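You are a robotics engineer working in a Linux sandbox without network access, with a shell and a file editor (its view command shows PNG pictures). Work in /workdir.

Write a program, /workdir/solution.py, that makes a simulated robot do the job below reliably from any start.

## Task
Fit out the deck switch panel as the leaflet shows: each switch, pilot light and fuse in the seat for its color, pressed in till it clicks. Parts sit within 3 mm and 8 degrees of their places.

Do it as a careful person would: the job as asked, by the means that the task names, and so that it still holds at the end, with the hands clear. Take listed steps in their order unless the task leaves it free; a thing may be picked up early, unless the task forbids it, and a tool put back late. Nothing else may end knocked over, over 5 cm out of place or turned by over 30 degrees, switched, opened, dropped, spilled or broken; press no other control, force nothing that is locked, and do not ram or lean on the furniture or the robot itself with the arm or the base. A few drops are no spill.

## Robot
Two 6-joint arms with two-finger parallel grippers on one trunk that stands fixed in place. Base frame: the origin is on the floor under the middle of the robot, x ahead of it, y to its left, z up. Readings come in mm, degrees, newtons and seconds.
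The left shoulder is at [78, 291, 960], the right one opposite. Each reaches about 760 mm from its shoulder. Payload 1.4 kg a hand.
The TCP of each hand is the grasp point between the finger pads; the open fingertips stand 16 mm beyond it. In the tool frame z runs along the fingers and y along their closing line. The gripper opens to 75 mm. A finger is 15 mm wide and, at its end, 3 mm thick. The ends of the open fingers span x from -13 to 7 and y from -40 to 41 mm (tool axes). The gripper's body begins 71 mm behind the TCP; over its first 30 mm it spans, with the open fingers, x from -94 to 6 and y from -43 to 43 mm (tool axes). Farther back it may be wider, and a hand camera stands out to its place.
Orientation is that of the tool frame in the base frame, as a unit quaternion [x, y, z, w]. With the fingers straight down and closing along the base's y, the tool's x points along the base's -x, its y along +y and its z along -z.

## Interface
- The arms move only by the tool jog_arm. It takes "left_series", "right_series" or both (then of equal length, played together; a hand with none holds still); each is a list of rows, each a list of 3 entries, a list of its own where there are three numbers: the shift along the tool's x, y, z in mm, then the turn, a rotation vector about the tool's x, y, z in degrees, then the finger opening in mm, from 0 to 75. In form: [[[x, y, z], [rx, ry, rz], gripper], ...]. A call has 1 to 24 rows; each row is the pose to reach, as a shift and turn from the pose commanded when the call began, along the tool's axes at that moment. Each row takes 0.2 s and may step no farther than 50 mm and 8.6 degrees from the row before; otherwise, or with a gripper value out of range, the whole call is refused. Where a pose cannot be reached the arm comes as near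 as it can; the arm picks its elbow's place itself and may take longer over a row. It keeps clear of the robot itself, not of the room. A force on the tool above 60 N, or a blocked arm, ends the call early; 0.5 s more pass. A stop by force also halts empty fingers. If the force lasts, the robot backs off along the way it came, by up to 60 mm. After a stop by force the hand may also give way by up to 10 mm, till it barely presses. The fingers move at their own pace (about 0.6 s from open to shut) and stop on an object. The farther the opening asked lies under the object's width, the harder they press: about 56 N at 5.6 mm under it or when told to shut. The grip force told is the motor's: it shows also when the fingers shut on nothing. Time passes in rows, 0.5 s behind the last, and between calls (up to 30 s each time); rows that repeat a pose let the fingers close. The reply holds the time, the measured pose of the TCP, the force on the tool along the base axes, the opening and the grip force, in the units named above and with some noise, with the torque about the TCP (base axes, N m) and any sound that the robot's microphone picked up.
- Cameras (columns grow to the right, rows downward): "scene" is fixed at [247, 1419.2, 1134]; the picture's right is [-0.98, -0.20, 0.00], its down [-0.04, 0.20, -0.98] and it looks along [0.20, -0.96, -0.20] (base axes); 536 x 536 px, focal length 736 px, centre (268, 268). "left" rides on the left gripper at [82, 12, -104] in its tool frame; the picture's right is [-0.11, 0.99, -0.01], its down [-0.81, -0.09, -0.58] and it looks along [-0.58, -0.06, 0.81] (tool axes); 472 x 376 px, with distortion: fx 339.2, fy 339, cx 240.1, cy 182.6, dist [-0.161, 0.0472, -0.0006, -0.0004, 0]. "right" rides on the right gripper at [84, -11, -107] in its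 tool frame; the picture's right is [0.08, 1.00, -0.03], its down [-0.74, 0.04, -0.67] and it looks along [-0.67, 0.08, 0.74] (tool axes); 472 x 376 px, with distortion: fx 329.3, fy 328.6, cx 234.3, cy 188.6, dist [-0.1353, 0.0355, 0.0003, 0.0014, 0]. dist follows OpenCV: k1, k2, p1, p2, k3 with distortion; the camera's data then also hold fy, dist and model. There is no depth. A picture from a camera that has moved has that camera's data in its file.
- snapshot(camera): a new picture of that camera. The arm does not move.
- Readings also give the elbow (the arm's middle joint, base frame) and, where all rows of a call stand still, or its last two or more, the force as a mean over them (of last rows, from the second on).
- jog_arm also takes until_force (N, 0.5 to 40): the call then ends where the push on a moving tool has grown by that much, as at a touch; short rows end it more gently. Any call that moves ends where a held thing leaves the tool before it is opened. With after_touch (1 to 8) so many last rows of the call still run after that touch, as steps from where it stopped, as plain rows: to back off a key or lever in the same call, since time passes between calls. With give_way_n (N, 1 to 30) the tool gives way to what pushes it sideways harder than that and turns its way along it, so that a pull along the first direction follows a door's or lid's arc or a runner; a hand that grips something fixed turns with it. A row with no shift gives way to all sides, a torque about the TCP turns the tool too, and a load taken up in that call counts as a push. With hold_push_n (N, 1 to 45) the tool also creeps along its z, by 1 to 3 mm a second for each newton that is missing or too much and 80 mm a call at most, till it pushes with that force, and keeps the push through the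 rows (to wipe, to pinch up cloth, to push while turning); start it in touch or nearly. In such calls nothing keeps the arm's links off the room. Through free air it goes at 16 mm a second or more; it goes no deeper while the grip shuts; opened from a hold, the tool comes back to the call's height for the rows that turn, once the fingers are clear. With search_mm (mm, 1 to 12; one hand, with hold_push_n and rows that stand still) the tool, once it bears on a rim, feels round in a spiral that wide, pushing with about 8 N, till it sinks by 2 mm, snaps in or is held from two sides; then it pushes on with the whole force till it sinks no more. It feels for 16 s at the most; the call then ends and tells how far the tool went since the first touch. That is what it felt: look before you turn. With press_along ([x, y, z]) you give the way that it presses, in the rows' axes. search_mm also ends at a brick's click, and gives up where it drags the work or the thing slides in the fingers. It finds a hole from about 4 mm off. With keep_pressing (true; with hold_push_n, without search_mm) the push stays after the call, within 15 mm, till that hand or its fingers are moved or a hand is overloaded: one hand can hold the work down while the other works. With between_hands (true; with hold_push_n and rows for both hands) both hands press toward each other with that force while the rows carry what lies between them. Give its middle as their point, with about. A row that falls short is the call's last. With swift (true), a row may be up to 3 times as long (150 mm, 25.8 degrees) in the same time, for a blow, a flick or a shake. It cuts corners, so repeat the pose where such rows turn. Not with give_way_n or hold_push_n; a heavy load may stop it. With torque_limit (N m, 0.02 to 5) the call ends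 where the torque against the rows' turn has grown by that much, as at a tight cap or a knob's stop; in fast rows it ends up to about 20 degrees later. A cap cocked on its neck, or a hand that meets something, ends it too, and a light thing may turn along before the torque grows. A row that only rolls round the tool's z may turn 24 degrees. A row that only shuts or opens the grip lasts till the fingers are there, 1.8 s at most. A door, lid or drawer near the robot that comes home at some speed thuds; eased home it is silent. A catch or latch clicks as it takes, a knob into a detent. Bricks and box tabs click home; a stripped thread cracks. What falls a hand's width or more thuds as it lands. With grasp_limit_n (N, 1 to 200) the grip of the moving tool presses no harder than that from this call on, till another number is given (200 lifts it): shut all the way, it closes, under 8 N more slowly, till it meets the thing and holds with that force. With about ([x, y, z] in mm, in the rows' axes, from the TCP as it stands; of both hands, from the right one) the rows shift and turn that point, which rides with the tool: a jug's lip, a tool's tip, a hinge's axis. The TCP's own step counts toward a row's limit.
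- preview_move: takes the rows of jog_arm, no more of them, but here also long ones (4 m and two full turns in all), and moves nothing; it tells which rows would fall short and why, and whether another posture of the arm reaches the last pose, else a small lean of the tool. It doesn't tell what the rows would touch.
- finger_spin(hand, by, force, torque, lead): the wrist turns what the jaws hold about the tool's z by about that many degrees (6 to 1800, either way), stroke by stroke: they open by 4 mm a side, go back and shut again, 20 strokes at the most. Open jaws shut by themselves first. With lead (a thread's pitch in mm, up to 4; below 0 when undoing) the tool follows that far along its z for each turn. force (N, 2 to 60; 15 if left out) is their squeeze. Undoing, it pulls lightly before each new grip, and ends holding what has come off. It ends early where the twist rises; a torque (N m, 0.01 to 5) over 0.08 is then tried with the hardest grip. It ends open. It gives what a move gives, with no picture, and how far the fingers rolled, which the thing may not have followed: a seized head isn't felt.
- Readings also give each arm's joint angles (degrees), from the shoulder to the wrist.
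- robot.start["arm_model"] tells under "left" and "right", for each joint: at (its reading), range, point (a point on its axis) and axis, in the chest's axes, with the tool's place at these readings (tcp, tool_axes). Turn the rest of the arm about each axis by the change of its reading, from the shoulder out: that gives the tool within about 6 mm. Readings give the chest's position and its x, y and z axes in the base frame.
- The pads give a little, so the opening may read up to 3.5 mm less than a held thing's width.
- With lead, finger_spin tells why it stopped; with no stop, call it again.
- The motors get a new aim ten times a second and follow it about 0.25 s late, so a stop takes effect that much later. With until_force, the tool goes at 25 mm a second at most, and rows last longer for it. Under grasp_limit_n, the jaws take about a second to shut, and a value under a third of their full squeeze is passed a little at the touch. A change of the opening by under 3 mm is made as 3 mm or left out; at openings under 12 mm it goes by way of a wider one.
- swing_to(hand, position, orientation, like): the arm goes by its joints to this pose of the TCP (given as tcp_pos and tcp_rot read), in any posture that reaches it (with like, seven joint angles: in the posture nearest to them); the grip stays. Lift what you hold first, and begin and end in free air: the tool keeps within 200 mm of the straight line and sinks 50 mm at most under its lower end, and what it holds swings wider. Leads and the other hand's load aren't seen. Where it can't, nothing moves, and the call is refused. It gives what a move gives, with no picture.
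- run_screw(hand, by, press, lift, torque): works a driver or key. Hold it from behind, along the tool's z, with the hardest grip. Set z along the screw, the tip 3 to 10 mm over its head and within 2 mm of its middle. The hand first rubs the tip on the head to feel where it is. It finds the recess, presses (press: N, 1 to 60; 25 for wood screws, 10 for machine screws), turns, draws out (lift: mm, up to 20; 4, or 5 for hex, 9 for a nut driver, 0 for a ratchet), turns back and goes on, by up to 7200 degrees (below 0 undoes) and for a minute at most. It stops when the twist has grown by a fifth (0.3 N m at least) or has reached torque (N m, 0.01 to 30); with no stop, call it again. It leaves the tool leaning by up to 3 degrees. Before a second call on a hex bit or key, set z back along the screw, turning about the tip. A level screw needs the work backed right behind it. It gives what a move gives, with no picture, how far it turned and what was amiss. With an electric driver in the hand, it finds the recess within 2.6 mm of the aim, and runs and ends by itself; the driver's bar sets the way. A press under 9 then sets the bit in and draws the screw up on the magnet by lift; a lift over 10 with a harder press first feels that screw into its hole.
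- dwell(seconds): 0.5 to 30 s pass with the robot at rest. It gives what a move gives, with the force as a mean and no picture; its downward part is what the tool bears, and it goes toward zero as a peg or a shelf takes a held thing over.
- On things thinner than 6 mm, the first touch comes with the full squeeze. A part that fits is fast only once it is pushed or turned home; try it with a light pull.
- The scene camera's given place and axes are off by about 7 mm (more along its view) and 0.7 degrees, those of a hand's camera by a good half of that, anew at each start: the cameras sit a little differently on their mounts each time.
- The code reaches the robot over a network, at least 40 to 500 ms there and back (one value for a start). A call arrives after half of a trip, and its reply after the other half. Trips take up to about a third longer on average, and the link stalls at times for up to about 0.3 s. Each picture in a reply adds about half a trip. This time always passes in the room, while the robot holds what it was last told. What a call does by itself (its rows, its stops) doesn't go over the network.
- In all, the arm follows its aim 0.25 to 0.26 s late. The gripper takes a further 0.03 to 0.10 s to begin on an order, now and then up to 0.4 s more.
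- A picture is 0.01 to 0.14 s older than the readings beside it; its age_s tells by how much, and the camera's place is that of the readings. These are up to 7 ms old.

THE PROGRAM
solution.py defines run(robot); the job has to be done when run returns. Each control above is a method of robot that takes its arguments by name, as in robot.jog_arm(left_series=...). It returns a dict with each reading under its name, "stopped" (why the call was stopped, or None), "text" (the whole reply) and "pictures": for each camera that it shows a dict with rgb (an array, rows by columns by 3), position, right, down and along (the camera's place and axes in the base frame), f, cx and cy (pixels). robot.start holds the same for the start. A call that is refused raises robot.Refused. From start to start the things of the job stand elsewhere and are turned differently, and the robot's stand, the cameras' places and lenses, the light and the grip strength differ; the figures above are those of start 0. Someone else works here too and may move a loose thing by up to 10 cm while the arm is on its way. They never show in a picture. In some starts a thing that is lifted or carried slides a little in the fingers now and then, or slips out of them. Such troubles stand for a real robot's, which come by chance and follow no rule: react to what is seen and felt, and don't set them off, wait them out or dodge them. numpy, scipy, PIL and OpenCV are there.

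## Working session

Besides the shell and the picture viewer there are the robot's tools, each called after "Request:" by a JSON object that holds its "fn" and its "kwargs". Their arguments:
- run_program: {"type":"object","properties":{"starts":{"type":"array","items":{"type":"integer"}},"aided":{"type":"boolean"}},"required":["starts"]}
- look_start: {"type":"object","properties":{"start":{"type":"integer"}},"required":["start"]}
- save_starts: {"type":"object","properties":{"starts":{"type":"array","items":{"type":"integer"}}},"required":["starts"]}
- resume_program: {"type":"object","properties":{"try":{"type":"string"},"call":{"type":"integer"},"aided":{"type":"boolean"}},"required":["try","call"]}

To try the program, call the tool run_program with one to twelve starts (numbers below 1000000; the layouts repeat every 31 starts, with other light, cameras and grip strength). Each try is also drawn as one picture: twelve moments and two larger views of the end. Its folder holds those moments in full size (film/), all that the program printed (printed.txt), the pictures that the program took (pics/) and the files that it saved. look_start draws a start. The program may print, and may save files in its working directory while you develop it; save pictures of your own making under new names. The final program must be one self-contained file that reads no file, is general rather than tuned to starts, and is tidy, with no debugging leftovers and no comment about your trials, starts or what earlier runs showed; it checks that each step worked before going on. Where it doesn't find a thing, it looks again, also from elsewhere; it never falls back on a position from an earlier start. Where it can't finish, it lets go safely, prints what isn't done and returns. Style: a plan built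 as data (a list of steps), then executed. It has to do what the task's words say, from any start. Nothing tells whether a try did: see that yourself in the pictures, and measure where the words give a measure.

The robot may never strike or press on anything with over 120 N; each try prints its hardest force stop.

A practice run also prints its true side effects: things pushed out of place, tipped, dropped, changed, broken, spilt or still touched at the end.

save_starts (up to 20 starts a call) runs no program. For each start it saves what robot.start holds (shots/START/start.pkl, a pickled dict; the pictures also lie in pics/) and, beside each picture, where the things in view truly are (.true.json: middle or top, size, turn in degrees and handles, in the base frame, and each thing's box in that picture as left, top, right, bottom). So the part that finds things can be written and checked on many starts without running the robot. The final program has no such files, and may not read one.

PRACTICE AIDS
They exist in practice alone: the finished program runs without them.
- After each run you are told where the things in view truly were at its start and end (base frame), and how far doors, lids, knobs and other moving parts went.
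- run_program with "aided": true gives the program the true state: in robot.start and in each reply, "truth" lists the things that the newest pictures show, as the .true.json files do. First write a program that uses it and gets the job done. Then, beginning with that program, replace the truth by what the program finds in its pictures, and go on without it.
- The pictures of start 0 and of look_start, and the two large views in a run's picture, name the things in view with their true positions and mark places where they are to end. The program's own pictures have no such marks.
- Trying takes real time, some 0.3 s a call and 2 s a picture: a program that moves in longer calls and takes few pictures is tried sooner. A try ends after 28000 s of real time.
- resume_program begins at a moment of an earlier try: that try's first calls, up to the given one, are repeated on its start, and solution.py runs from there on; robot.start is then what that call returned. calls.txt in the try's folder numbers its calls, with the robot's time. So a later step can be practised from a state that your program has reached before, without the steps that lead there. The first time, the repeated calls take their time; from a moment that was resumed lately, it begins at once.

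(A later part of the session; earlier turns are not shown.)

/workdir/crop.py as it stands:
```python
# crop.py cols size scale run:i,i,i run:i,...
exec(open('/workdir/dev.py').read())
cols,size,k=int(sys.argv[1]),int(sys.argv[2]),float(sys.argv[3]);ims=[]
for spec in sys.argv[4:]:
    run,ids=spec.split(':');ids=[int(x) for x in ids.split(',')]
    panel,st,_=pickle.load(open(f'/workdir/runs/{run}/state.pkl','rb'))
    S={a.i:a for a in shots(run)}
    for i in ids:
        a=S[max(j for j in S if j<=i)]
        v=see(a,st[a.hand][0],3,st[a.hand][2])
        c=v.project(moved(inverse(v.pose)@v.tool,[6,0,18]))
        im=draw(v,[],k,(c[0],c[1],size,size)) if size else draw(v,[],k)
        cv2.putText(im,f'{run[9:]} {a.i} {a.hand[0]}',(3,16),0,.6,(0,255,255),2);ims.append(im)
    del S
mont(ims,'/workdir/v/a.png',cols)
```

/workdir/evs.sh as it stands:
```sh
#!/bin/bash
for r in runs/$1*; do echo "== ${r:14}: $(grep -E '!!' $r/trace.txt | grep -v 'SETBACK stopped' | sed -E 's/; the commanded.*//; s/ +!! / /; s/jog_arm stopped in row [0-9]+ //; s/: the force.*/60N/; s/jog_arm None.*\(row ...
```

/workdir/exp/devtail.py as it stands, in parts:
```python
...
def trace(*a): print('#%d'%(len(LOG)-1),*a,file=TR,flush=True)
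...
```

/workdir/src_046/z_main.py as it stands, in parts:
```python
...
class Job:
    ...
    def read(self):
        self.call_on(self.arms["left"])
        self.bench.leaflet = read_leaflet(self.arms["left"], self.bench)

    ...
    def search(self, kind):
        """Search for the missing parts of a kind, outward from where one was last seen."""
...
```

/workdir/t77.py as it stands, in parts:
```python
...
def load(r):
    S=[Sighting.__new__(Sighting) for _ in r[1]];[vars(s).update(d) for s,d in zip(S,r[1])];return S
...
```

Request:
{"fn": "run_program", "kwargs": {"starts": [177,178,179,180,182,183,184,185,186,187,188,189]}}

```text
start 177: the program ran to its end; ended at 1874 s after 926 calls; force stops 0; side effects: none; picture: runs/046_start177/film.png
truly, at the start (base frame, mm): rocker switch middle [349.0, 197.0, 754.0], turned 97.0 degrees; pilot light middle [443.0, -253.0, 756.0], turned 88.0 degrees; fuse middle [630.0, -260.0, 760.0], turned 92.0 degrees; rocker switch middle [343.0, 389.0, 754.0], turned -108.0 degrees; pilot light middle [440.0, -328.0, 756.0], turned -122.0 degrees; fuse middle [632.0, -184.0, 760.0], turned 88.0 degrees; rocker switch middle [571.0, 373.0, 754.0], turned 82.0 degrees; pilot light middle [446.0, -177.0, 756.0], turned 30.0 degrees; fuse middle [571.0, -333.0, 760.0], turned 84.0 degrees; rocker switch middle [642.0, 475.0, 754.0], turned -87.0 degrees; pilot light middle [496.0, -330.0, 756.0], turned -82.0 degrees; fuse middle [627.0, -335.0, 760.0], turned 88.0 degrees; rocker switch middle [336.0, 260.0, 754.0], turned -80.0 degrees; pilot light middle [501.0, -179.0, 756.0], turned -80.0 degrees; fuse middle [577.0, -182.0, 760.0], turned 88.0 degrees; rocker switch middle [482.0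, 351.0, 754.0], turned -46.0 degrees
truly, at the end (base frame, mm): rocker switch middle [499.0, 178.0, 781.0], turned 90.0 degrees; pilot light middle [546.0, 84.0, 783.0], turned 123.0 degrees; fuse middle [586.0, 178.0, 792.0], turned 90.0 degrees; rocker switch middle [499.0, 131.0, 781.0], turned -90.0 degrees; pilot light middle [547.0, -11.0, 783.0], turned -90.0 degrees; fuse middle [586.0, 131.0, 792.0], turned 90.0 degrees; rocker switch middle [500.0, -11.0, 781.0], turned 90.0 degrees; pilot light middle [545.0, 178.0, 783.0], turned 51.0 degrees; fuse middle [586.0, 84.0, 792.0], turned 90.0 degrees; rocker switch middle [501.0, -59.0, 781.0], turned -90.0 degrees; pilot light middle [546.0, 36.0, 783.0], turned -63.0 degrees; fuse middle [587.0, 37.0, 792.0], turned 90.0 degrees; rocker switch middle [500.0, 83.0, 781.0], turned -90.0 degrees; pilot light middle [546.0, 131.0, 783.0], turned -42.0 degrees; fuse middle [587.0, -58.0, 792.0], turned 90.0 degrees; rocker switch middle [500.0, 36.0, 781.0], turned -90.0 degrees
real 1787 s cpu 69

start 178: the program ran to its end; ended at 1869 s after 941 calls; force stops 0; side effects: none; picture: runs/046_start178/film.png
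truly, at the start (base frame, mm): rocker switch middle [530.0, 443.0, 759.0], turned 89.0 degrees; pilot light middle [445.0, -366.0, 761.0], turned 59.0 degrees; fuse middle [536.0, -192.0, 765.0], turned 103.0 degrees; rocker switch middle [530.0, 368.0, 759.0], turned -68.0 degrees; pilot light middle [411.0, -222.0, 761.0], turned 92.0 degrees; fuse middle [483.0, -204.0, 765.0], turned 100.0 degrees; rocker switch middle [651.0, 333.0, 759.0], turned 76.0 degrees; pilot light middle [375.0, -307.0, 761.0], turned -89.0 degrees; fuse middle [500.0, -277.0, 765.0], turned 103.0 degrees; rocker switch middle [460.0, 234.0, 759.0], turned -105.0 degrees; pilot light middle [392.0, -379.0, 761.0], turned 135.0 degrees; fuse middle [553.0, -264.0, 765.0], turned 103.0 degrees; rocker switch middle [678.0, 252.0, 759.0], turned -106.0 degrees; pilot light middle [358.0, -235.0, 761.0], turned 163.0 degrees; fuse middle [518.0, -349.0, 765.0], turned -77.0 degrees; rocker switch middle [442.0, 361.0, 759.0], turned -104.0 degrees
truly, at the end (base frame, mm): rocker switch middle [525.0, 117.0, 786.0], turned 86.0 degrees; pilot light middle [567.0, 68.0, 787.0], turned 124.0 degrees; fuse middle [613.0, 158.0, 797.0], turned 86.0 degrees; rocker switch middle [528.0, 164.0, 786.0], turned -94.0 degrees; pilot light middle [561.0, -25.0, 787.0], turned 104.0 degrees; fuse middle [610.0, 112.0, 797.0], turned 86.0 degrees; rocker switch middle [522.0, 71.0, 786.0], turned 87.0 degrees; pilot light middle [573.0, 161.0, 787.0], turned -48.0 degrees; fuse middle [607.0, 65.0, 797.0], turned 86.0 degrees; rocker switch middle [519.0, 24.0, 786.0], turned -94.0 degrees; pilot light middle [564.0, 21.0, 787.0], turned 175.0 degrees; fuse middle [604.0, 19.0, 797.0], turned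 86.0 degrees; rocker switch middle [516.0, -22.0, 786.0], turned -93.0 degrees; pilot light middle [570.0, 114.0, 787.0], turned -148.0 degrees; fuse middle [601.0, -27.0, 797.0], turned -94.0 degrees; rocker switch middle [513.0, -69.0, 786.0], turned -94.0 degrees
real 1806 s cpu 72

start 179: the program ran to its end; ended at 1745 s after 975 calls; force stops 0; side effects: none; picture: runs/046_start179/film.png
truly, at the start (base frame, mm): rocker switch middle [529.0, 440.0, 749.0], turned -51.0 degrees; pilot light middle [556.0, -243.0, 752.0], turned -120.0 degrees; fuse middle [698.0, -314.0, 756.0], turned -87.0 degrees; rocker switch middle [574.0, 378.0, 749.0], turned -110.0 degrees; pilot light middle [498.0, -246.0, 752.0], turned -153.0 degrees; fuse middle [635.0, -238.0, 756.0], turned 93.0 degrees; rocker switch middle [349.0, 448.0, 749.0], turned -128.0 degrees; pilot light middle [503.0, -325.0, 752.0], turned 118.0 degrees; fuse middle [640.0, -317.0, 756.0], turned 93.0 degrees; rocker switch middle [337.0, 389.0, 749.0], turned -104.0 degrees; pilot light middle [552.0, -164.0, 752.0], turned -89.0 degrees; fuse middle [631.0, -159.0, 756.0], turned 93.0 degrees; rocker switch middle [328.0, 329.0, 749.0], turned -69.0 degrees; pilot light middle [494.0, -167.0, 752.0], turned -111.0 degrees; fuse middle [693.0, -235.0, 756.0], turned 93.0 degrees; rocker switch middle [531.0, 539.0, 749.0], turned -119.0 degrees
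truly, at the end (base frame, mm): rocker switch middle [484.0, 259.0, 778.0], turned -85.0 degrees; pilot light middle [540.0, 165.0, 780.0], turned -71.0 degrees; fuse middle [574.0, 267.0, 789.0], turned -85.0 degrees; rocker switch middle [488.0, 210.0, 778.0], turned -85.0 degrees; pilot light middle [548.0, 66.0, 780.0], turned -118.0 degrees; fuse middle [578.0, 217.0, 789.0], turned 95.0 degrees; rocker switch middle [500.0, 62.0, 778.0], turned 95.0 degrees; pilot light middle [532.0, 264.0, 780.0], turned 167.0 degrees; fuse middle [582.0, 168.0, 789.0], turned 95.0 degrees; rocker switch middle [496.0, 111.0, 778.0], turned -85.0 degrees; pilot light middle [553.0, 17.0, 780.0], turned -80.0 degrees; fuse middle [586.0, 118.0, 789.0], turned 95.0 degrees; rocker switch middle [492.0, 161.0, 778.0], turned -85.0 degrees; pilot light middle [536.0, 214.0, 780.0], turned -87.0 degrees; fuse middle [590.0, 70.0, 789.0], turned 95.0 degrees; rocker switch middle [504.0, 12.0, 778.0], turned 95.0 degrees
real 1723 s cpu 73

start 180: the program ran to its end; ended at 1957 s after 965 calls; force stops 0; side effects: none; picture: runs/046_start180/film.png
truly, at the start (base frame, mm): rocker switch middle [525.0, 402.0, 763.0], turned -81.0 degrees; pilot light middle [359.0, -341.0, 765.0], turned -85.0 degrees; fuse middle [492.0, -354.0, 769.0], turned -96.0 degrees; rocker switch middle [413.0, 241.0, 763.0], turned 113.0 degrees; pilot light middle [423.0, -270.0, 765.0], turned -165.0 degrees; fuse middle [549.0, -359.0, 769.0], turned 87.0 degrees; rocker switch middle [450.0, 393.0, 763.0], turned -71.0 degrees; pilot light middle [366.0, -264.0, 765.0], turned 145.0 degrees; fuse middle [485.0, -431.0, 769.0], turned 84.0 degrees; rocker switch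 middle [665.0, 253.0, 763.0], turned -71.0 degrees; pilot light middle [408.0, -424.0, 765.0], turned 170.0 degrees; fuse middle [500.0, -277.0, 769.0], turned 81.0 degrees; rocker switch middle [601.0, 272.0, 763.0], turned 99.0 degrees; pilot light middle [415.0, -347.0, 765.0], turned -84.0 degrees; fuse middle [556.0, -282.0, 769.0], turned -96.0 degrees; rocker switch middle [481.0, 207.0, 763.0], turned -110.0 degrees
truly, at the end (base frame, mm): rocker switch middle [540.0, 139.0, 791.0], turned -96.0 degrees; pilot light middle [577.0, 38.0, 792.0], turned -44.0 degrees; fuse middle [628.0, 130.0, 802.0], turned -96.0 degrees; rocker switch middle [535.0, 91.0, 791.0], turned 84.0 degrees; pilot light middle [582.0, 86.0, 792.0], turned -125.0 degrees; fuse middle [623.0, 82.0, 802.0], turned 84.0 degrees; rocker switch middle [530.0, 43.0, 791.0], turned -96.0 degrees; pilot light middle [587.0, 134.0, 792.0], turned 172.0 degrees; fuse middle [618.0, 33.0, 802.0], turned 84.0 degrees; rocker switch middle [514.0, -102.0, 791.0], turned -96.0 degrees; pilot light middle [562.0, -107.0, 792.0], turned -164.0 degrees; fuse middle [613.0, -15.0, 802.0], turned 84.0 degrees; rocker switch middle [520.0, -53.0, 791.0], turned 84.0 degrees; pilot light middle [567.0, -58.0, 792.0], turned -70.0 degrees; fuse middle [608.0, -63.0, 802.0], turned -96.0 degrees; rocker switch middle [525.0, -5.0, 791.0], turned -96.0 degrees
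real 1858 s cpu 70

start 182: the program ran to its end; ended at 1687 s after 940 calls; force stops 0; side effects: none; picture: runs/046_start182/film.png
truly, at the start (base frame, mm): rocker switch middle [564.0, 377.0, 762.0], turned 132.0 degrees; pilot light middle [359.0, -247.0, 764.0], turned -43.0 degrees; fuse middle [479.0, -330.0, 768.0], turned -95.0 degrees; rocker switch middle [405.0, 235.0, 762.0], turned 102.0 degrees; pilot light middle [366.0, -174.0, 764.0], turned 59.0 degrees; fuse middle [485.0, -258.0, 768.0], turned -91.0 degrees; rocker switch middle [691.0, 365.0, 762.0], turned 100.0 degrees; pilot light middle [419.0, -179.0, 764.0], turned -25.0 degrees; fuse middle [491.0, -185.0, 768.0], turned -95.0 degrees; rocker switch middle [391.0, 476.0, 762.0], turned -128.0 degrees; pilot light middle [406.0, -324.0, 764.0], turned -49.0 degrees; fuse middle [544.0, -190.0, 768.0], turned 85.0 degrees; rocker switch middle [486.0, 434.0, 762.0], turned 130.0 degrees; pilot light middle [413.0, -251.0, 764.0], turned 117.0 degrees; fuse middle [532.0, -335.0, 768.0], turned 85.0 degrees; rocker switch middle [673.0, 308.0, 762.0], turned -108.0 degrees
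truly, at the end (base frame, mm): rocker switch middle [519.0, 148.0, 788.0], turned 88.0 degrees; pilot light middle [562.0, 101.0, 790.0], turned 9.0 degrees; fuse middle [604.0, 191.0, 798.0], turned -92.0 degrees; rocker switch middle [520.0, 193.0, 788.0], turned 88.0 degrees; pilot light middle [564.0, 146.0, 790.0], turned 102.0 degrees; fuse middle [602.0, 145.0, 798.0], turned -92.0 degrees; rocker switch middle [515.0, 11.0, 788.0], turned 88.0 degrees; pilot light middle [565.0, 192.0, 790.0], turned 8.0 degrees; fuse middle [601.0, 100.0, 798.0], turned -92.0 degrees; rocker switch middle [516.0, 57.0, 788.0], turned -92.0 degrees; pilot light middle [558.0, -36.0, 790.0], turned -20.0 degrees; fuse middle [599.0, 54.0, 799.0], turned 88.0 degrees; rocker switch middle [518.0, 102.0, 788.0], turned 88.0 degrees; pilot light middle [559.0, 10.0, 790.0], turned 139.0 degrees; fuse middle [598.0, 8.0, 798.0], turned 88.0 degrees; rocker switch middle [514.0, -34.0, 788.0], turned -91.0 degrees
real 1681 s cpu 68

start 183: the program ran to its end; ended at 1901 s after 1097 calls; force stops 1, the hardest at 91 N; side effects: none; picture: runs/046_start183/film.png
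truly, at the start (base frame, mm): rocker switch middle [380.0, 192.0, 748.0], turned 92.0 degrees; pilot light middle [514.0, -409.0, 750.0], turned 51.0 degrees; fuse middle [592.0, -389.0, 755.0], turned -73.0 degrees; rocker switch middle [619.0, 356.0, 748.0], turned 98.0 degrees; pilot light middle [437.0, -346.0, 750.0], turned 128.0 degrees; fuse middle [552.0, -233.0, 755.0], turned -75.0 degrees; rocker switch middle [398.0, 279.0, 748.0], turned 132.0 degrees; pilot light middle [457.0, -424.0, 750.0], turned -69.0 degrees; fuse middle [609.0, -218.0, 755.0], turned -75.0 degrees; rocker switch middle [499.0, 421.0, 748.0], turned 73.0 degrees; pilot light middle [474.0, -253.0, 750.0], turned -80.0 degrees; fuse middle [572.0, -311.0, 755.0], turned -75.0 degrees; rocker switch middle [398.0, 342.0, 748.0], turned -75.0 degrees; pilot light middle [417.0, -268.0, 750.0], turned -49.0 degrees; fuse middle [629.0, -296.0, 755.0], turned 105.0 degrees; rocker switch middle [512.0, 281.0, 748.0], turned -90.0 degrees
truly, at the end (base frame, mm): rocker switch middle [519.0, 157.0, 777.0], turned 86.0 degrees; pilot light middle [560.0, 53.0, 778.0], turned 97.0 degrees; fuse middle [611.0, 151.0, 788.0], turned -94.0 degrees; rocker switch middle [515.0, 107.0, 777.0], turned 86.0 degrees; pilot light middle [553.0, -47.0, 778.0], turned 161.0 degrees; fuse middle [607.0, 100.0, 788.0], turned -94.0 degrees; rocker switch middle [504.0, -44.0, 777.0], turned 86.0 degrees; pilot light middle [568.0, 154.0, 778.0], turned -11.0 degrees; fuse middle [603.0, 49.0, 788.0], turned -94.0 degrees; rocker switch middle [500.0, -94.0, 777.0], turned 86.0 degrees; pilot light middle [557.0, 3.0, 778.0], turned -108.0 degrees; fuse middle [600.0, -1.0, 788.0], turned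 -94.0 degrees; rocker switch middle [511.0, 57.0, 777.0], turned -94.0 degrees; pilot light middle [564.0, 103.0, 778.0], turned 2.0 degrees; fuse middle [596.0, -51.0, 789.0], turned 86.0 degrees; rocker switch middle [507.0, 7.0, 777.0], turned -94.0 degrees
real 1910 s cpu 137

start 184: the program ran to its end; ended at 1996 s after 993 calls; force stops 0; side effects: none; picture: runs/046_start184/film.png
truly, at the start (base frame, mm): rocker switch middle [522.0, 371.0, 755.0], turned 50.0 degrees; fuse middle [617.0, -226.0, 762.0], turned -81.0 degrees; rocker switch middle [455.0, 446.0, 755.0], turned -99.0 degrees; fuse middle [605.0, -147.0, 762.0], turned -82.0 degrees; rocker switch middle [387.0, 464.0, 755.0], turned -70.0 degrees; pilot light middle [410.0, -178.0, 757.0], turned 161.0 degrees; fuse middle [547.0, -156.0, 762.0], turned 99.0 degrees; rocker switch middle [640.0, 360.0, 755.0], turned 78.0 degrees; pilot light middle [422.0, -257.0, 757.0], turned -6.0 degrees; fuse middle [572.0, -314.0, 762.0], turned 99.0 degrees; rocker switch middle [374.0, 354.0, 755.0], turned -78.0 degrees; pilot light middle [480.0, -248.0, 757.0], turned -174.0 degrees; fuse middle [559.0, -235.0, 762.0], turned 99.0 degrees; rocker switch middle [592.0, 430.0, 755.0], turned -131.0 degrees; pilot light middle [468.0, -169.0, 757.0], turned 22.0 degrees; fuse middle [630.0, -305.0, 762.0], turned 99.0 degrees
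truly, at the end (base frame, mm): rocker switch middle [515.0, 193.0, 784.0], turned 94.0 degrees; pilot light middle [567.0, 146.0, 785.0], turned 100.0 degrees; fuse middle [603.0, 249.0, 795.0], turned -86.0 degrees; rocker switch middle [511.0, 243.0, 784.0], turned -87.0 degrees; pilot light middle [573.0, 46.0, 785.0], turned -131.0 degrees; fuse middle [606.0, 199.0, 795.0], turned -86.0 degrees; rocker switch middle [524.0, 43.0, 784.0], turned -87.0 degrees; pilot light middle [560.0, 246.0, 785.0], turned -160.0 degrees; fuse middle [609.0, 149.0, 795.0], turned 94.0 degrees; rocker switch middle [521.0, 93.0, 784.0], turned 94.0 degrees; pilot light middle [576.0, -4.0, 785.0], turned 25.0 degrees; fuse middle [612.0, 99.0, 795.0], turned 94.0 degrees; rocker switch middle [518.0, 143.0, 784.0], turned -87.0 degrees; pilot light middle [564.0, 196.0, 785.0], turned -128.0 degrees; fuse middle [615.0, 48.0, 795.0], turned 94.0 degrees; rocker switch middle [527.0, -7.0, 784.0], turned -86.0 degrees
real 1918 s cpu 70

start 185: the program ran to its end; ended at 2104 s after 1061 calls; force stops 0; side effects: none; picture: runs/046_start185/film.png
truly, at the start (base frame, mm): rocker switch middle [598.0, 340.0, 752.0], turned -113.0 degrees; pilot light middle [443.0, -334.0, 754.0], turned -139.0 degrees; fuse middle [612.0, -228.0, 758.0], turned -76.0 degrees; rocker switch middle [413.0, 229.0, 752.0], turned 126.0 degrees; pilot light middle [484.0, -250.0, 754.0], turned 38.0 degrees; fuse middle [558.0, -237.0, 758.0], turned -80.0 degrees; rocker switch middle [370.0, 299.0, 752.0], turned -55.0 degrees; pilot light middle [497.0, -324.0, 754.0], turned -1.0 degrees; fuse middle [599.0, -154.0, 758.0], turned 100.0 degrees; rocker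 switch middle [421.0, 498.0, 752.0], turned -115.0 degrees; pilot light middle [471.0, -176.0, 754.0], turned -94.0 degrees; fuse middle [625.0, -302.0, 758.0], turned -80.0 degrees; rocker switch middle [376.0, 400.0, 752.0], turned 65.0 degrees; pilot light middle [430.0, -260.0, 754.0], turned -14.0 degrees; fuse middle [545.0, -163.0, 758.0], turned -80.0 degrees; rocker switch middle [463.0, 389.0, 752.0], turned -65.0 degrees
truly, at the end (base frame, mm): rocker switch middle [502.0, 178.0, 779.0], turned -88.0 degrees; pilot light middle [547.0, 226.0, 780.0], turned -104.0 degrees; fuse middle [587.0, 228.0, 790.0], turned -88.0 degrees; rocker switch middle [501.0, 225.0, 779.0], turned 92.0 degrees; pilot light middle [554.0, 38.0, 780.0], turned 75.0 degrees; fuse middle [588.0, 181.0, 790.0], turned -88.0 degrees; rocker switch middle [504.0, 131.0, 779.0], turned -88.0 degrees; pilot light middle [550.0, 132.0, 780.0], turned 39.0 degrees; fuse middle [590.0, 134.0, 790.0], turned 92.0 degrees; rocker switch middle [509.0, -11.0, 779.0], turned -88.0 degrees; pilot light middle [555.0, -9.0, 780.0], turned -85.0 degrees; fuse middle [592.0, 87.0, 790.0], turned -88.0 degrees; rocker switch middle [508.0, 37.0, 779.0], turned 92.0 degrees; pilot light middle [548.0, 179.0, 780.0], turned 30.0 degrees; fuse middle [594.0, 40.0, 790.0], turned -88.0 degrees; rocker switch middle [506.0, 84.0, 779.0], turned -88.0 degrees
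real 2027 s cpu 87

start 186: the program ran to its end; ended at 2256 s after 1012 calls; force stops 0; side effects: none; picture: runs/046_start186/film.png
truly, at the start (base frame, mm): rocker switch middle [506.0, 458.0, 762.0], turned -120.0 degrees; pilot light middle [389.0, -318.0, 764.0], turned 148.0 degrees; fuse middle [498.0, -135.0, 769.0], turned 100.0 degrees; rocker switch middle [540.0, 400.0, 762.0], turned 75.0 degrees; pilot light middle [375.0, -238.0, 764.0], turned 132.0 degrees; fuse middle [557.0, -125.0, 769.0], turned -76.0 degrees; rocker switch middle [377.0, 490.0, 762.0], turned -101.0 degrees; pilot light middle [447.0, -307.0, 764.0], turned -94.0 degrees; fuse middle [570.0, -204.0, 769.0], turned -80.0 degrees; rocker switch middle [357.0, 418.0, 762.0], turned -106.0 degrees; pilot light middle [419.0, -149.0, 764.0], turned -66.0 degrees; fuse middle [512.0, -214.0, 769.0], turned -80.0 degrees; rocker switch middle [509.0, 539.0, 762.0], turned 86.0 degrees; pilot light middle [433.0, -228.0, 764.0], turned -104.0 degrees; fuse middle [526.0, -293.0, 769.0], turned 100.0 degrees; rocker switch middle [423.0, 328.0, 762.0], turned -73.0 degrees
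truly, at the end (base frame, mm): rocker switch middle [483.0, 191.0, 791.0], turned -84.0 degrees; pilot light middle [527.0, 247.0, 792.0], turned -145.0 degrees; fuse middle [570.0, 251.0, 802.0], turned 96.0 degrees; rocker switch middle [478.0, 241.0, 791.0], turned 96.0 degrees; pilot light middle [532.0, 196.0, 792.0], turned -178.0 degrees; fuse middle [575.0, 200.0, 802.0], turned -84.0 degrees; rocker switch middle [488.0, 141.0, 791.0], turned -84.0 degrees; pilot light middle [537.0, 146.0, 792.0], turned -44.0 degrees; fuse middle [580.0, 150.0, 802.0], turned -84.0 degrees; rocker switch middle [504.0, -10.0, 791.0], turned -84.0 degrees; pilot light middle [553.0, -5.0, 792.0], turned -60.0 degrees; fuse middle [586.0, 100.0, 802.0], turned -84.0 degrees; rocker switch middle [499.0, 41.0, 791.0], turned 96.0 degrees; pilot light middle [548.0, 46.0, 792.0], turned -74.0 degrees; fuse middle [591.0, 50.0, 802.0], turned 96.0 degrees; rocker switch middle [493.0, 91.0, 791.0], turned -84.0 degrees
real 2106 s cpu 76

start 187: the program ran to its end; ended at 1570 s after 891 calls; force stops 1, the hardest at 60 N; side effects: none; picture: runs/046_start187/film.png
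truly, at the start (base frame, mm): rocker switch middle [558.0, 408.0, 764.0], turned 82.0 degrees; pilot light middle [426.0, -321.0, 766.0], turned -133.0 degrees; fuse middle [575.0, -155.0, 770.0], turned -81.0 degrees; rocker switch middle [400.0, 300.0, 764.0], turned -93.0 degrees; pilot light middle [477.0, -313.0, 766.0], turned -121.0 degrees; fuse middle [586.0, -224.0, 770.0], turned 99.0 degrees; rocker switch middle [491.0, 363.0, 764.0], turned 95.0 degrees; pilot light middle [455.0, -174.0, 766.0], turned -21.0 degrees; fuse middle [535.0, -232.0, 770.0], turned 99.0 degrees; rocker switch middle [338.0, 310.0, 764.0], turned -51.0 degrees; pilot light middle [415.0, -252.0, 766.0], turned 140.0 degrees; fuse middle [546.0, -302.0, 770.0], turned -81.0 degrees; rocker switch middle [361.0, 202.0, 764.0], turned -114.0 degrees; pilot light middle [404.0, -182.0, 766.0], turned 34.0 degrees; fuse middle [597.0, -294.0, 770.0], turned -81.0 degrees; rocker switch middle [382.0, 461.0, 764.0], turned -108.0 degrees
truly, at the end (base frame, mm): pilot light middle [547.0, 82.0, 791.0], turned -88.0 degrees; fuse middle [585.0, 169.0, 799.0], turned -90.0 degrees; pilot light middle [546.0, -7.0, 791.0], turned -88.0 degrees; fuse middle [585.0, 126.0, 799.0], turned 90.0 degrees; rocker switch middle [503.0, -6.0, 789.0], turned 90.0 degrees; pilot light middle [548.0, 170.0, 791.0], turned 9.0 degrees; fuse middle [585.0, 81.0, 800.0], turned 90.0 degrees; rocker switch middle [504.0, 38.0, 789.0], turned -90.0 degrees; pilot light middle [547.0, 38.0, 791.0], turned 156.0 degrees; fuse middle [584.0, 37.0, 799.0], turned -90.0 degrees; rocker switch middle [504.0, 82.0, 789.0], turned -90.0 degrees; pilot light middle [547.0, 126.0, 791.0], turned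 67.0 degrees; fuse middle [584.0, -51.0, 799.0], turned -90.0 degrees; rocker switch middle [503.0, -50.0, 789.0], turned -90.0 degrees; pilot light middle [546.0, -51.0, 791.0], turned 39.0 degrees; fuse middle [584.0, -7.0, 799.0], turned 90.0 degrees
real 1567 s cpu 66

start 188: the program ran to its end; ended at 1966 s after 980 calls; force stops 0; side effects: none; picture: runs/046_start188/film.png
truly, at the start (base frame, mm): rocker switch middle [415.0, 288.0, 762.0], turned -64.0 degrees; pilot light middle [456.0, -217.0, 764.0], turned 17.0 degrees; fuse middle [574.0, -133.0, 768.0], turned 96.0 degrees; rocker switch middle [340.0, 400.0, 762.0], turned 132.0 degrees; pilot light middle [402.0, -223.0, 764.0], turned -10.0 degrees; fuse middle [521.0, -138.0, 768.0], turned -84.0 degrees; rocker switch middle [499.0, 516.0, 762.0], turned 62.0 degrees; pilot light middle [410.0, -295.0, 764.0], turned -64.0 degrees; fuse middle [588.0, -277.0, 768.0], turned 96.0 degrees; rocker switch middle [444.0, 453.0, 762.0], turned -106.0 degrees; pilot light middle [395.0, -150.0, 764.0], turned -97.0 degrees; fuse middle [528.0, -210.0, 768.0], turned 96.0 degrees; rocker switch middle [553.0, 434.0, 762.0], turned -75.0 degrees; pilot light middle [463.0, -290.0, 764.0], turned -125.0 degrees; fuse middle [581.0, -205.0, 768.0], turned -84.0 degrees; rocker switch middle [487.0, 291.0, 762.0], turned -116.0 degrees
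truly, at the end (base frame, mm): rocker switch middle [518.0, 167.0, 788.0], turned -85.0 degrees; pilot light middle [558.0, 217.0, 790.0], turned 44.0 degrees; fuse middle [597.0, 219.0, 799.0], turned 95.0 degrees; rocker switch middle [514.0, 213.0, 788.0], turned 95.0 degrees; pilot light middle [562.0, 171.0, 790.0], turned 39.0 degrees; fuse middle [601.0, 175.0, 799.0], turned -85.0 degrees; rocker switch middle [529.0, 31.0, 788.0], turned 95.0 degrees; pilot light middle [566.0, 126.0, 790.0], turned -19.0 degrees; fuse middle [605.0, 129.0, 799.0], turned 95.0 degrees; rocker switch middle [533.0, -14.0, 788.0], turned -85.0 degrees; pilot light middle [570.0, 80.0, 790.0], turned -62.0 degrees; fuse middle [608.0, 83.0, 799.0], turned 95.0 degrees; rocker switch middle [522.0, 122.0, 788.0], turned -85.0 degrees; pilot light middle [573.0, 35.0, 790.0], turned -81.0 degrees; fuse middle [616.0, -7.0, 799.0], turned -85.0 degrees; rocker switch middle [525.0, 77.0, 788.0], turned -85.0 degrees
real 1919 s cpu 72

start 189: the program ran to its end; ended at 1767 s after 929 calls; force stops 1, the hardest at 60 N; side effects: none; picture: runs/046_start189/film.png
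truly, at the start (base frame, mm): rocker switch middle [644.0, 423.0, 759.0], turned -89.0 degrees; pilot light middle [352.0, -343.0, 761.0], turned 148.0 degrees; fuse middle [558.0, -290.0, 766.0], turned 82.0 degrees; rocker switch middle [603.0, 349.0, 759.0], turned 76.0 degrees; pilot light middle [421.0, -271.0, 761.0], turned 171.0 degrees; fuse middle [569.0, -211.0, 766.0], turned 86.0 degrees; rocker switch middle [368.0, 316.0, 759.0], turned -135.0 degrees; pilot light middle [373.0, -184.0, 761.0], turned -83.0 degrees; fuse middle [511.0, -203.0, 766.0], turned 81.0 degrees; rocker switch middle [518.0, 467.0, 759.0], turned 69.0 degrees; pilot light middle [362.0, -263.0, 761.0], turned 67.0 degrees; fuse middle [489.0, -361.0, 766.0], turned 82.0 degrees; rocker switch middle [365.0, 248.0, 759.0], turned -99.0 degrees; pilot light middle [410.0, -351.0, 761.0], turned -139.0 degrees; fuse middle [500.0, -282.0, 766.0], turned 82.0 degrees; rocker switch middle [501.0, 322.0, 759.0], turned -108.0 degrees
truly, at the end (base frame, mm): rocker switch middle [519.0, 140.0, 788.0], turned -93.0 degrees; pilot light middle [566.0, 87.0, 789.0], turned -140.0 degrees; fuse middle [614.0, 185.0, 799.0], turned 87.0 degrees; rocker switch middle [522.0, 190.0, 788.0], turned 87.0 degrees; pilot light middle [568.0, 138.0, 789.0], turned -147.0 degrees; fuse middle [611.0, 136.0, 799.0], turned 87.0 degrees; rocker switch middle [512.0, -10.0, 788.0], turned -93.0 degrees; pilot light middle [571.0, 188.0, 789.0], turned -40.0 degrees; fuse middle [609.0, 85.0, 799.0], turned 87.0 degrees; rocker switch middle [509.0, -61.0, 788.0], turned 87.0 degrees; pilot light middle [563.0, 37.0, 789.0], turned 84.0 degrees; fuse middle [606.0, 35.0, 799.0], turned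 87.0 degrees; rocker switch middle [517.0, 90.0, 788.0], turned -93.0 degrees; pilot light middle [561.0, -13.0, 789.0], turned -95.0 degrees; fuse middle [604.0, -16.0, 799.0], turned 87.0 degrees; rocker switch middle [514.0, 40.0, 788.0], turned -93.0 degrees
real 1727 s cpu 70
```

```bash
cd /workdir && for r in runs/046*; do echo ${r:14} $(grep -E ' leaflet ' $r/trace.txt | sed -E 's/.*\] //; s/bluredoragreyelyelgreyelgreredyelredblablawhiredwhired/ok/; s/ [a-z]{20,}/ X/' | tr '\n' ';'); done; ./evs.sh 046 50 10
```

```text
177 0.65 ok;0.62 ok;
178 0.77 ok;
179 0.63 ok;0.70 ok;
180 0.72 ok;
182 0.71 ok;
183 0.31 ok;0.26 ok;0.36 ok;
184 0.63 ok;0.44 ok;
185 0.72 ok;
186 0.83 ok;
187 0.66 ok;0.67 ok;
188 0.74 ok;
189 0.72 ok;
== 177: 
== 178: #484 the arm cannot press so hard in this posture|
== 179: #430 RIM|
== 180: #245 RIM|#695 RIM|
== 182: 
== 183: #544 RIM|#609 (right hand)60N|#663 the part is not where it was|#703 COCKED|#721 COCKED|#737 COCKED|#755 the part has stuck in its hole|#915 RIM|#924 RIM|
== 184: #379 RIM|#579 the arm cannot press so hard in this posture|
== 185: #155 WIDE|#226 WIDE|#228 WIDE|#302 WIDE|#304 WIDE|#382 WIDE|#384 WIDE|#391 RIM|#501 WIDE|#503 WIDE|
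== 186: #642 the arm cannot press so hard in this posture|
== 187: #210 (left hand)60N|#621 RIM|#631 RIM|
== 188: #605 the arm cannot press so hard in this posture|
== 189: #287 (left hand)60N|
```

```bash
cd /workdir && cat tr.sh; ./tr.sh 046_start183 583 800 'panel|unsettled|wide| part [0-9]|held ' 150 | head -90
```

```text
#!/bin/bash
awk -v a=$2 -v b=$3 '{n=substr($1,2)+0} n>=a && n<=b' /workdir/runs/$1/trace.txt | grep -v -E "${4:-found}" | cut -c1-${5:-130}
#589   hover 0 5 0.0 -0.3 17.2 | -0.4 0.2 0.2
#590    down 1.2 1.4 14.1 | 0.2 -0.2 -0.1 [-0.9 -0.7  5.5]
#591    push 3 (0.0, 4) 0.5 1.2 12.8 | 0.3 -0.2 0.0 [-0.2 -0.2  9.2] False
#592    stroke 7 (0.0, 10) -0.6 0.7 -0.2 | -0.2 0.4 -0.0 [-4.6 -2.7  4.4] True
#593    push 3 (0.0, 4) -0.4 1.2 0.3 | -0.1 0.2 0.0 [ 1.9 -0.1  6.9] True
#594    push 0 (0.0, 0) -0.2 1.4 1.2 | 0.0 0.1 0.0 [ 0.5 -0.6  3.2] True
#597 red light 4 [ 471.6 -252.2  752.8] [ 0. -0. 90.] r w16 lean28 seat4 c5
#609 !! jog_arm stopped in row 6 (right hand): the force on the tool passed its limit at 91 N (the readings are from after the stop); the commanded po
#613 !! SETBACK stopped in row 6 (right hand): the force on the tool passed its limit at 91 N (the readings are from after the stop); the commanded po
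#631   glimpse red [484.2 197.6 735.8] 1.29 3 [(0.78, 499.0, 194.0, 741.0, -79.0, -0.0, 11.0, False), (0.76, 478.0, 197.0, 736.0, 8.0, 1.0, -82.0, Fal
#656   glimpse red [ 473.1 -250.   757.9] 1.95 3 [(1.88, 476.0, -251.0, 754.0, 2.0, 19.0, 70.0, True), (1.88, 476.0, -252.0, 753.0, 11.0, -2.0, 79.0, 
#656 red light 4 [ 476.1 -251.2  753.7] [ 2. 19. 70.] r w16 lean26 seat4 c5
#663 !! SETBACK the part is not where it was
#672   glimpse red [ 472.9 -251.8  758.2] 1.85 3 [(1.86, 477.0, -251.0, 753.0, 0.0, 18.0, 72.0, True), (1.86, 477.0, -251.0, 753.0, 2.0, 21.0, 69.0, T
#672 red light 4 [ 477.1 -251.1  753.2] [ 0. 18. 72.] r w16 lean26 seat4 c5
#686   shut 0.5 0.2 0.1 | 0.1 -0.1 0.0 14.2
#701   hover 0 6 0.4 0.3 17.8 | 0.3 -0.0 -0.4
#702    down 2.3 1.0 10.5 | 0.2 -0.5 0.0 [0.2 0.8 1.3]
#703    push 3 (0.0, 4) 2.3 1.7 5.2 | 0.3 -0.2 0.2 [-1.2 -1.3  2.6] False
#703 !! COCKED
#719   righted 16 2.0 1.5 6.7 | 0.5 -0.6 0.2
#720    push 3 (0.0, 4) 1.5 1.2 4.6 | 0.3 -0.2 0.1 [-2. -2.  4.] False
#721    stroke 7 (0.0, 9) 1.6 1.2 4.8 | 0.3 -0.2 0.1 [0.5 0.5 3.8] False
#721 !! COCKED
#735   righted 14 1.7 1.1 7.9 | 0.3 -0.4 0.2
#736    push 3 (0.0, 4) 1.5 1.4 4.6 | 0.3 -0.1 0.1 [-0.4 -0.2  3.8] False
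#737    stroke 11 (0.0, 14) 0.9 1.3 4.2 | 0.1 0.2 0.1 [-4.3 -1.8  4.1] False
#737 !! COCKED
#749   righted 12 1.4 0.6 7.3 | -0.1 0.5 -0.1
#750    push 3 (0.0, 4) 1.3 0.8 4.3 | 0.0 0.2 -0.0 [0.2 0.1 6. ] False
#751    stroke 16 (0.0, 20) 0.8 0.7 3.9 | 0.3 -0.1 0.0 [0.3 0.1 4.3] False
#752    push 0 (0.0, 0) 1.5 0.7 5.2 | 0.2 -0.1 0.0 [-1.7 -1.9 -0.2] False
#755 !! SETBACK the part has stuck in its hole
#755 yellow light 5 [ 434.7 -344.7  753.3] [-0. -0. 90.] r w16 lean24 seat5 c5
#766   shut 1.1 -0.2 1.6 | -0.0 -0.2 -0.0 14.8
#783   hover 0 8 -0.6 -0.3 18.2 | -0.5 -0.0 0.1
#784    down -0.3 -0.2 6.5 | -0.0 0.2 0.0 [-0.8  0.1  0.6]
#785    push 3 (0.0, 3) 0.0 -0.4 -0.4 | 0.0 -0.1 -0.0 [2.8 0.3 3.7] True
#786    push 3 (0.0, 3) 0.0 -0.5 -0.5 | 0.0 -0.1 0.0 [1.1 0.6 2.3] True
#787    push 0 (0.0, 0) 0.5 -0.4 0.1 | -0.1 -0.1 -0.0 [-1.9 -0.1 -1.2] True
#790 red light 6 [ 492.  -329.9  752.9] [-0. -0. 90.] r w16 lean22 seat6 c4
#800   shut 1.0 -0.3 1.6 | -0.1 -0.1 -0.1 14.5
```

View /workdir/runs/046_start187/film.png

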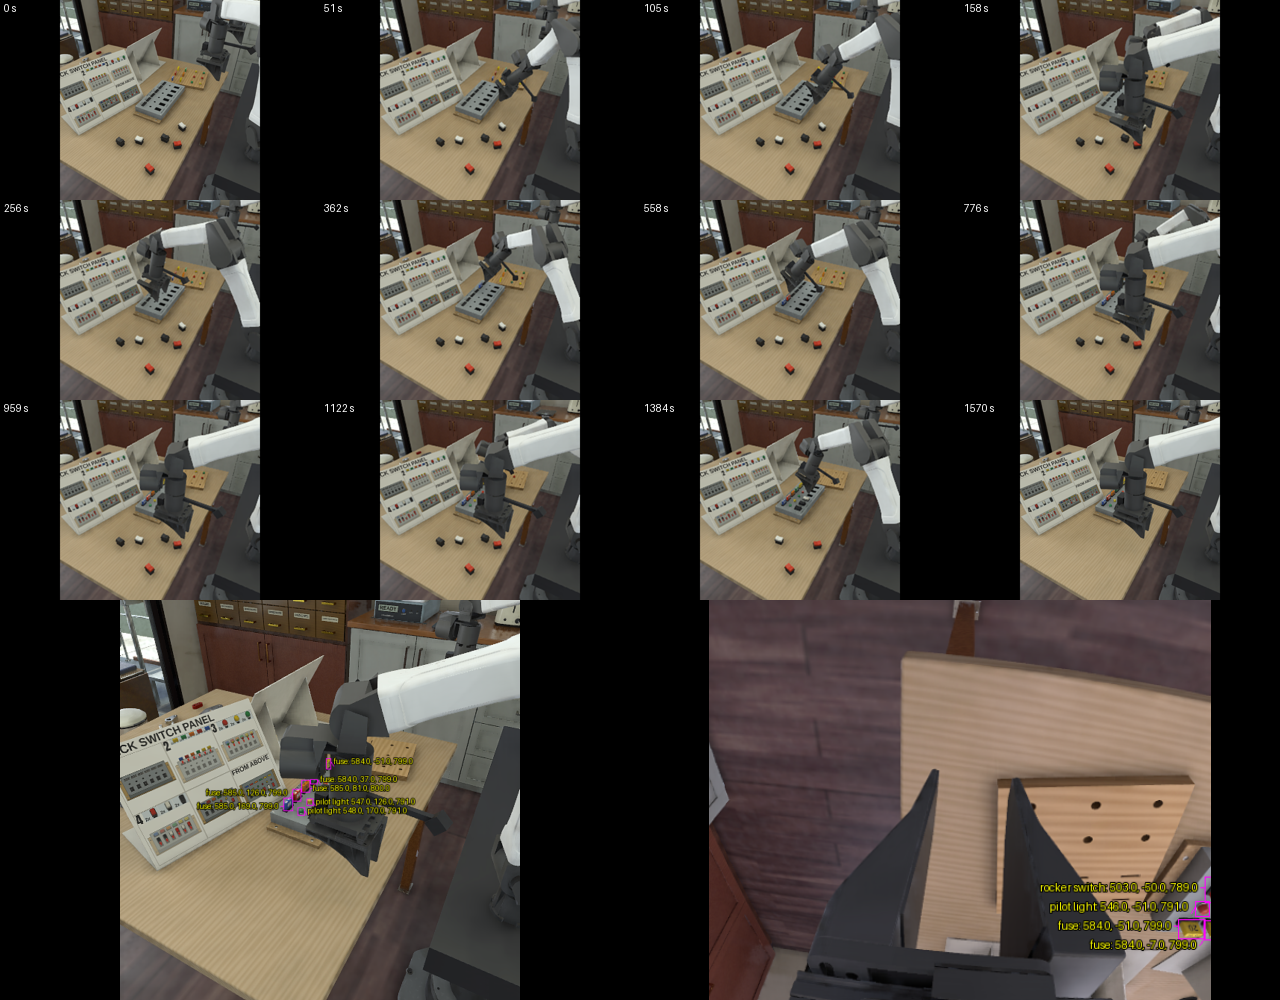

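```bash
cd /workdir && ./tr.sh 046_start183 598 612 'unsettled' 110; ./tr.sh 046_start183 673 701 'unsettled' 110; ./tr.sh 046_start183 815 850 'unsettled|panel' 110; python - <<'E'
import pickle
L=pickle.load(open('/workdir/runs/046_start183/log.pkl','rb'))
for i in range(605,612):
    n,k,r=L[i];print(i,n,r.get('right_tcp_pos'),r.get('right_contact_force'),r.get('right_gripper_width'),r.get('right_finger_force'),[round(x[2],1) for x in k.get('right_series',[])])
print([i for i in range(595,860) if L[i][0]=='snapshot' and (i<612 or 676<i<702 or i>815)])
E
```

```text
#601    part 1.85 1.0 0.3 -0.7 | 0.0 -0.0 -0.1
#603    part 1.88 0.5 0.5 -0.2 | -0.0 -0.0 -0.2
#605    part 1.73 0.1 -0.0 0.2 | -0.0 -0.0 0.3
#608    part 1.72 0.2 0.1 0.2 | 0.0 -0.0 -0.1
#608   at part 2 -0.9 -0.2 0.0 | -0.4 0.2 -0.1
#609 !! jog_arm stopped in row 6 (right hand): the force on the tool passed its limit at 91 N (the readings ar
#676    part 1.35 -0.4 -0.2 -0.9 | 0.2 0.6 1.3
#678    part 1.11 0.0 0.2 0.2 | -0.2 -0.2 0.4
#680    part 0.85 0.3 -0.5 0.3 | -0.1 0.3 -1.3
#685    part 0.82 -0.4 -0.6 1.0 | 0.1 -0.1 -0.5
#685   at part 4 0.4 -0.0 0.7 | -0.7 -0.3 -0.1
#686   shut 0.5 0.2 0.1 | 0.1 -0.1 0.0 14.2
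#689    held 1.37 w 14.2 -1.0 -0.7 -2.2 | -1.0 1.0 -0.0
#693    held 1.30 w 14.2 -1.8 -0.5 -1.9 | -0.5 1.2 -0.0
#693    panel 0.97 169 -0.2 0.3 -0.1 | -0.0 -0.0 0.0
#695    held 1.41 w 14.2 -2.0 -0.7 -1.7 | -0.5 1.2 0.0
#695    panel 0.97 175 -0.2 0.2 -0.4 | -0.1 -0.0 -0.0
#701   hover 0 6 0.4 0.3 17.8 | 0.3 -0.0 -0.4
#815    push 0 (0.0, 0) 0.8 0.0 0.2 | -0.1 0.0 0.1 [-0.9 -0.6  2.1] True
#828   glimpse red [554.2   4.  785.9] 1.41 3 [(1.81, 554.0, 4.0, 783.0, -1.0, 2.0, 87.0, True), (1.8, 554.0, 
#828 red light 4 [554.2   4.2 783. ] [ 0.  0. 90.] r w16 lean30 seat4 c5
#836    part 1.79 -0.1 -1.0 -0.6 | -0.0 0.1 0.0
#838    part 1.76 0.2 0.4 0.5 | -0.0 0.1 0.0
#840    part 1.70 -0.0 0.3 -0.2 | -0.0 0.0 0.0
#847    part 1.58 0.2 -0.0 1.0 | -0.0 0.1 0.0
#847   at part 6 -0.1 0.1 -1.1 | 0.1 -0.3 0.1
#848   shut 0.1 0.4 -1.0 | 0.1 -0.1 0.0 16.8
#850    push 3 (0.0, 4) -0.3 0.6 -1.8 | 0.1 0.3 -0.2 [-1.3 -0.2  3.2] True
605 snapshot None None None None []
606 jog_arm [472.9, -251.4, 774.2] [-0.1, -0.3, 0.9] 32.5 0.1 [32.1, 32.1]
607 jog_arm [471.5, -251.9, 773.8] [-0.5, -0.3, 0.1] 32.5 0.2 [32.1, 32.1]
608 snapshot None None None None []
609 jog_arm [477.3, -250.7, 782.9] [0.8, -0.6, 0.7] 14.5 54.0 [25.1, 21.9, 18.7, 15.5, 12.3, 0.0, 0.0, 0.0, 0.0, 0.0]
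610 swing_to [477.5, -250.9, 783.4] [-0.2, -0.1, 0.3] 14.5 53.8 []
611 jog_arm [477.4, -251.5, 783.2] [0.7, 1.0, 0.1] 32.5 0.1 [32.1, 32.1, 32.1, 32.1, 32.1]
[601, 603, 605, 608, 678, 680, 685, 687, 689, 693, 695, 824, 826, 828, 836, 838, 840, 847, 849]
```

```bash
cd /workdir && python crop.py 4 110 3 046_start183:608,685,687,695; python - <<'E'
import glob,re
n=0
for f in sorted(glob.glob('/workdir/runs/0[34]*/trace.txt')):
    if '/044_' in f: continue
    n+=1;T=open(f).read().split('\n')
    for i,l in enumerate(T):
        m=re.search(r'!! jog_arm stopped in row (\d+).*limit at (\d+) N',l)
        if m and int(m[2])>62: print(f.split('/')[3],m[1],m[2],T[i-1][:40])
print(n)
E
```

```text
046_start183 6 91 #608   at part 2 -0.9 -0.2 0.0 | -0.4 0.
100
```

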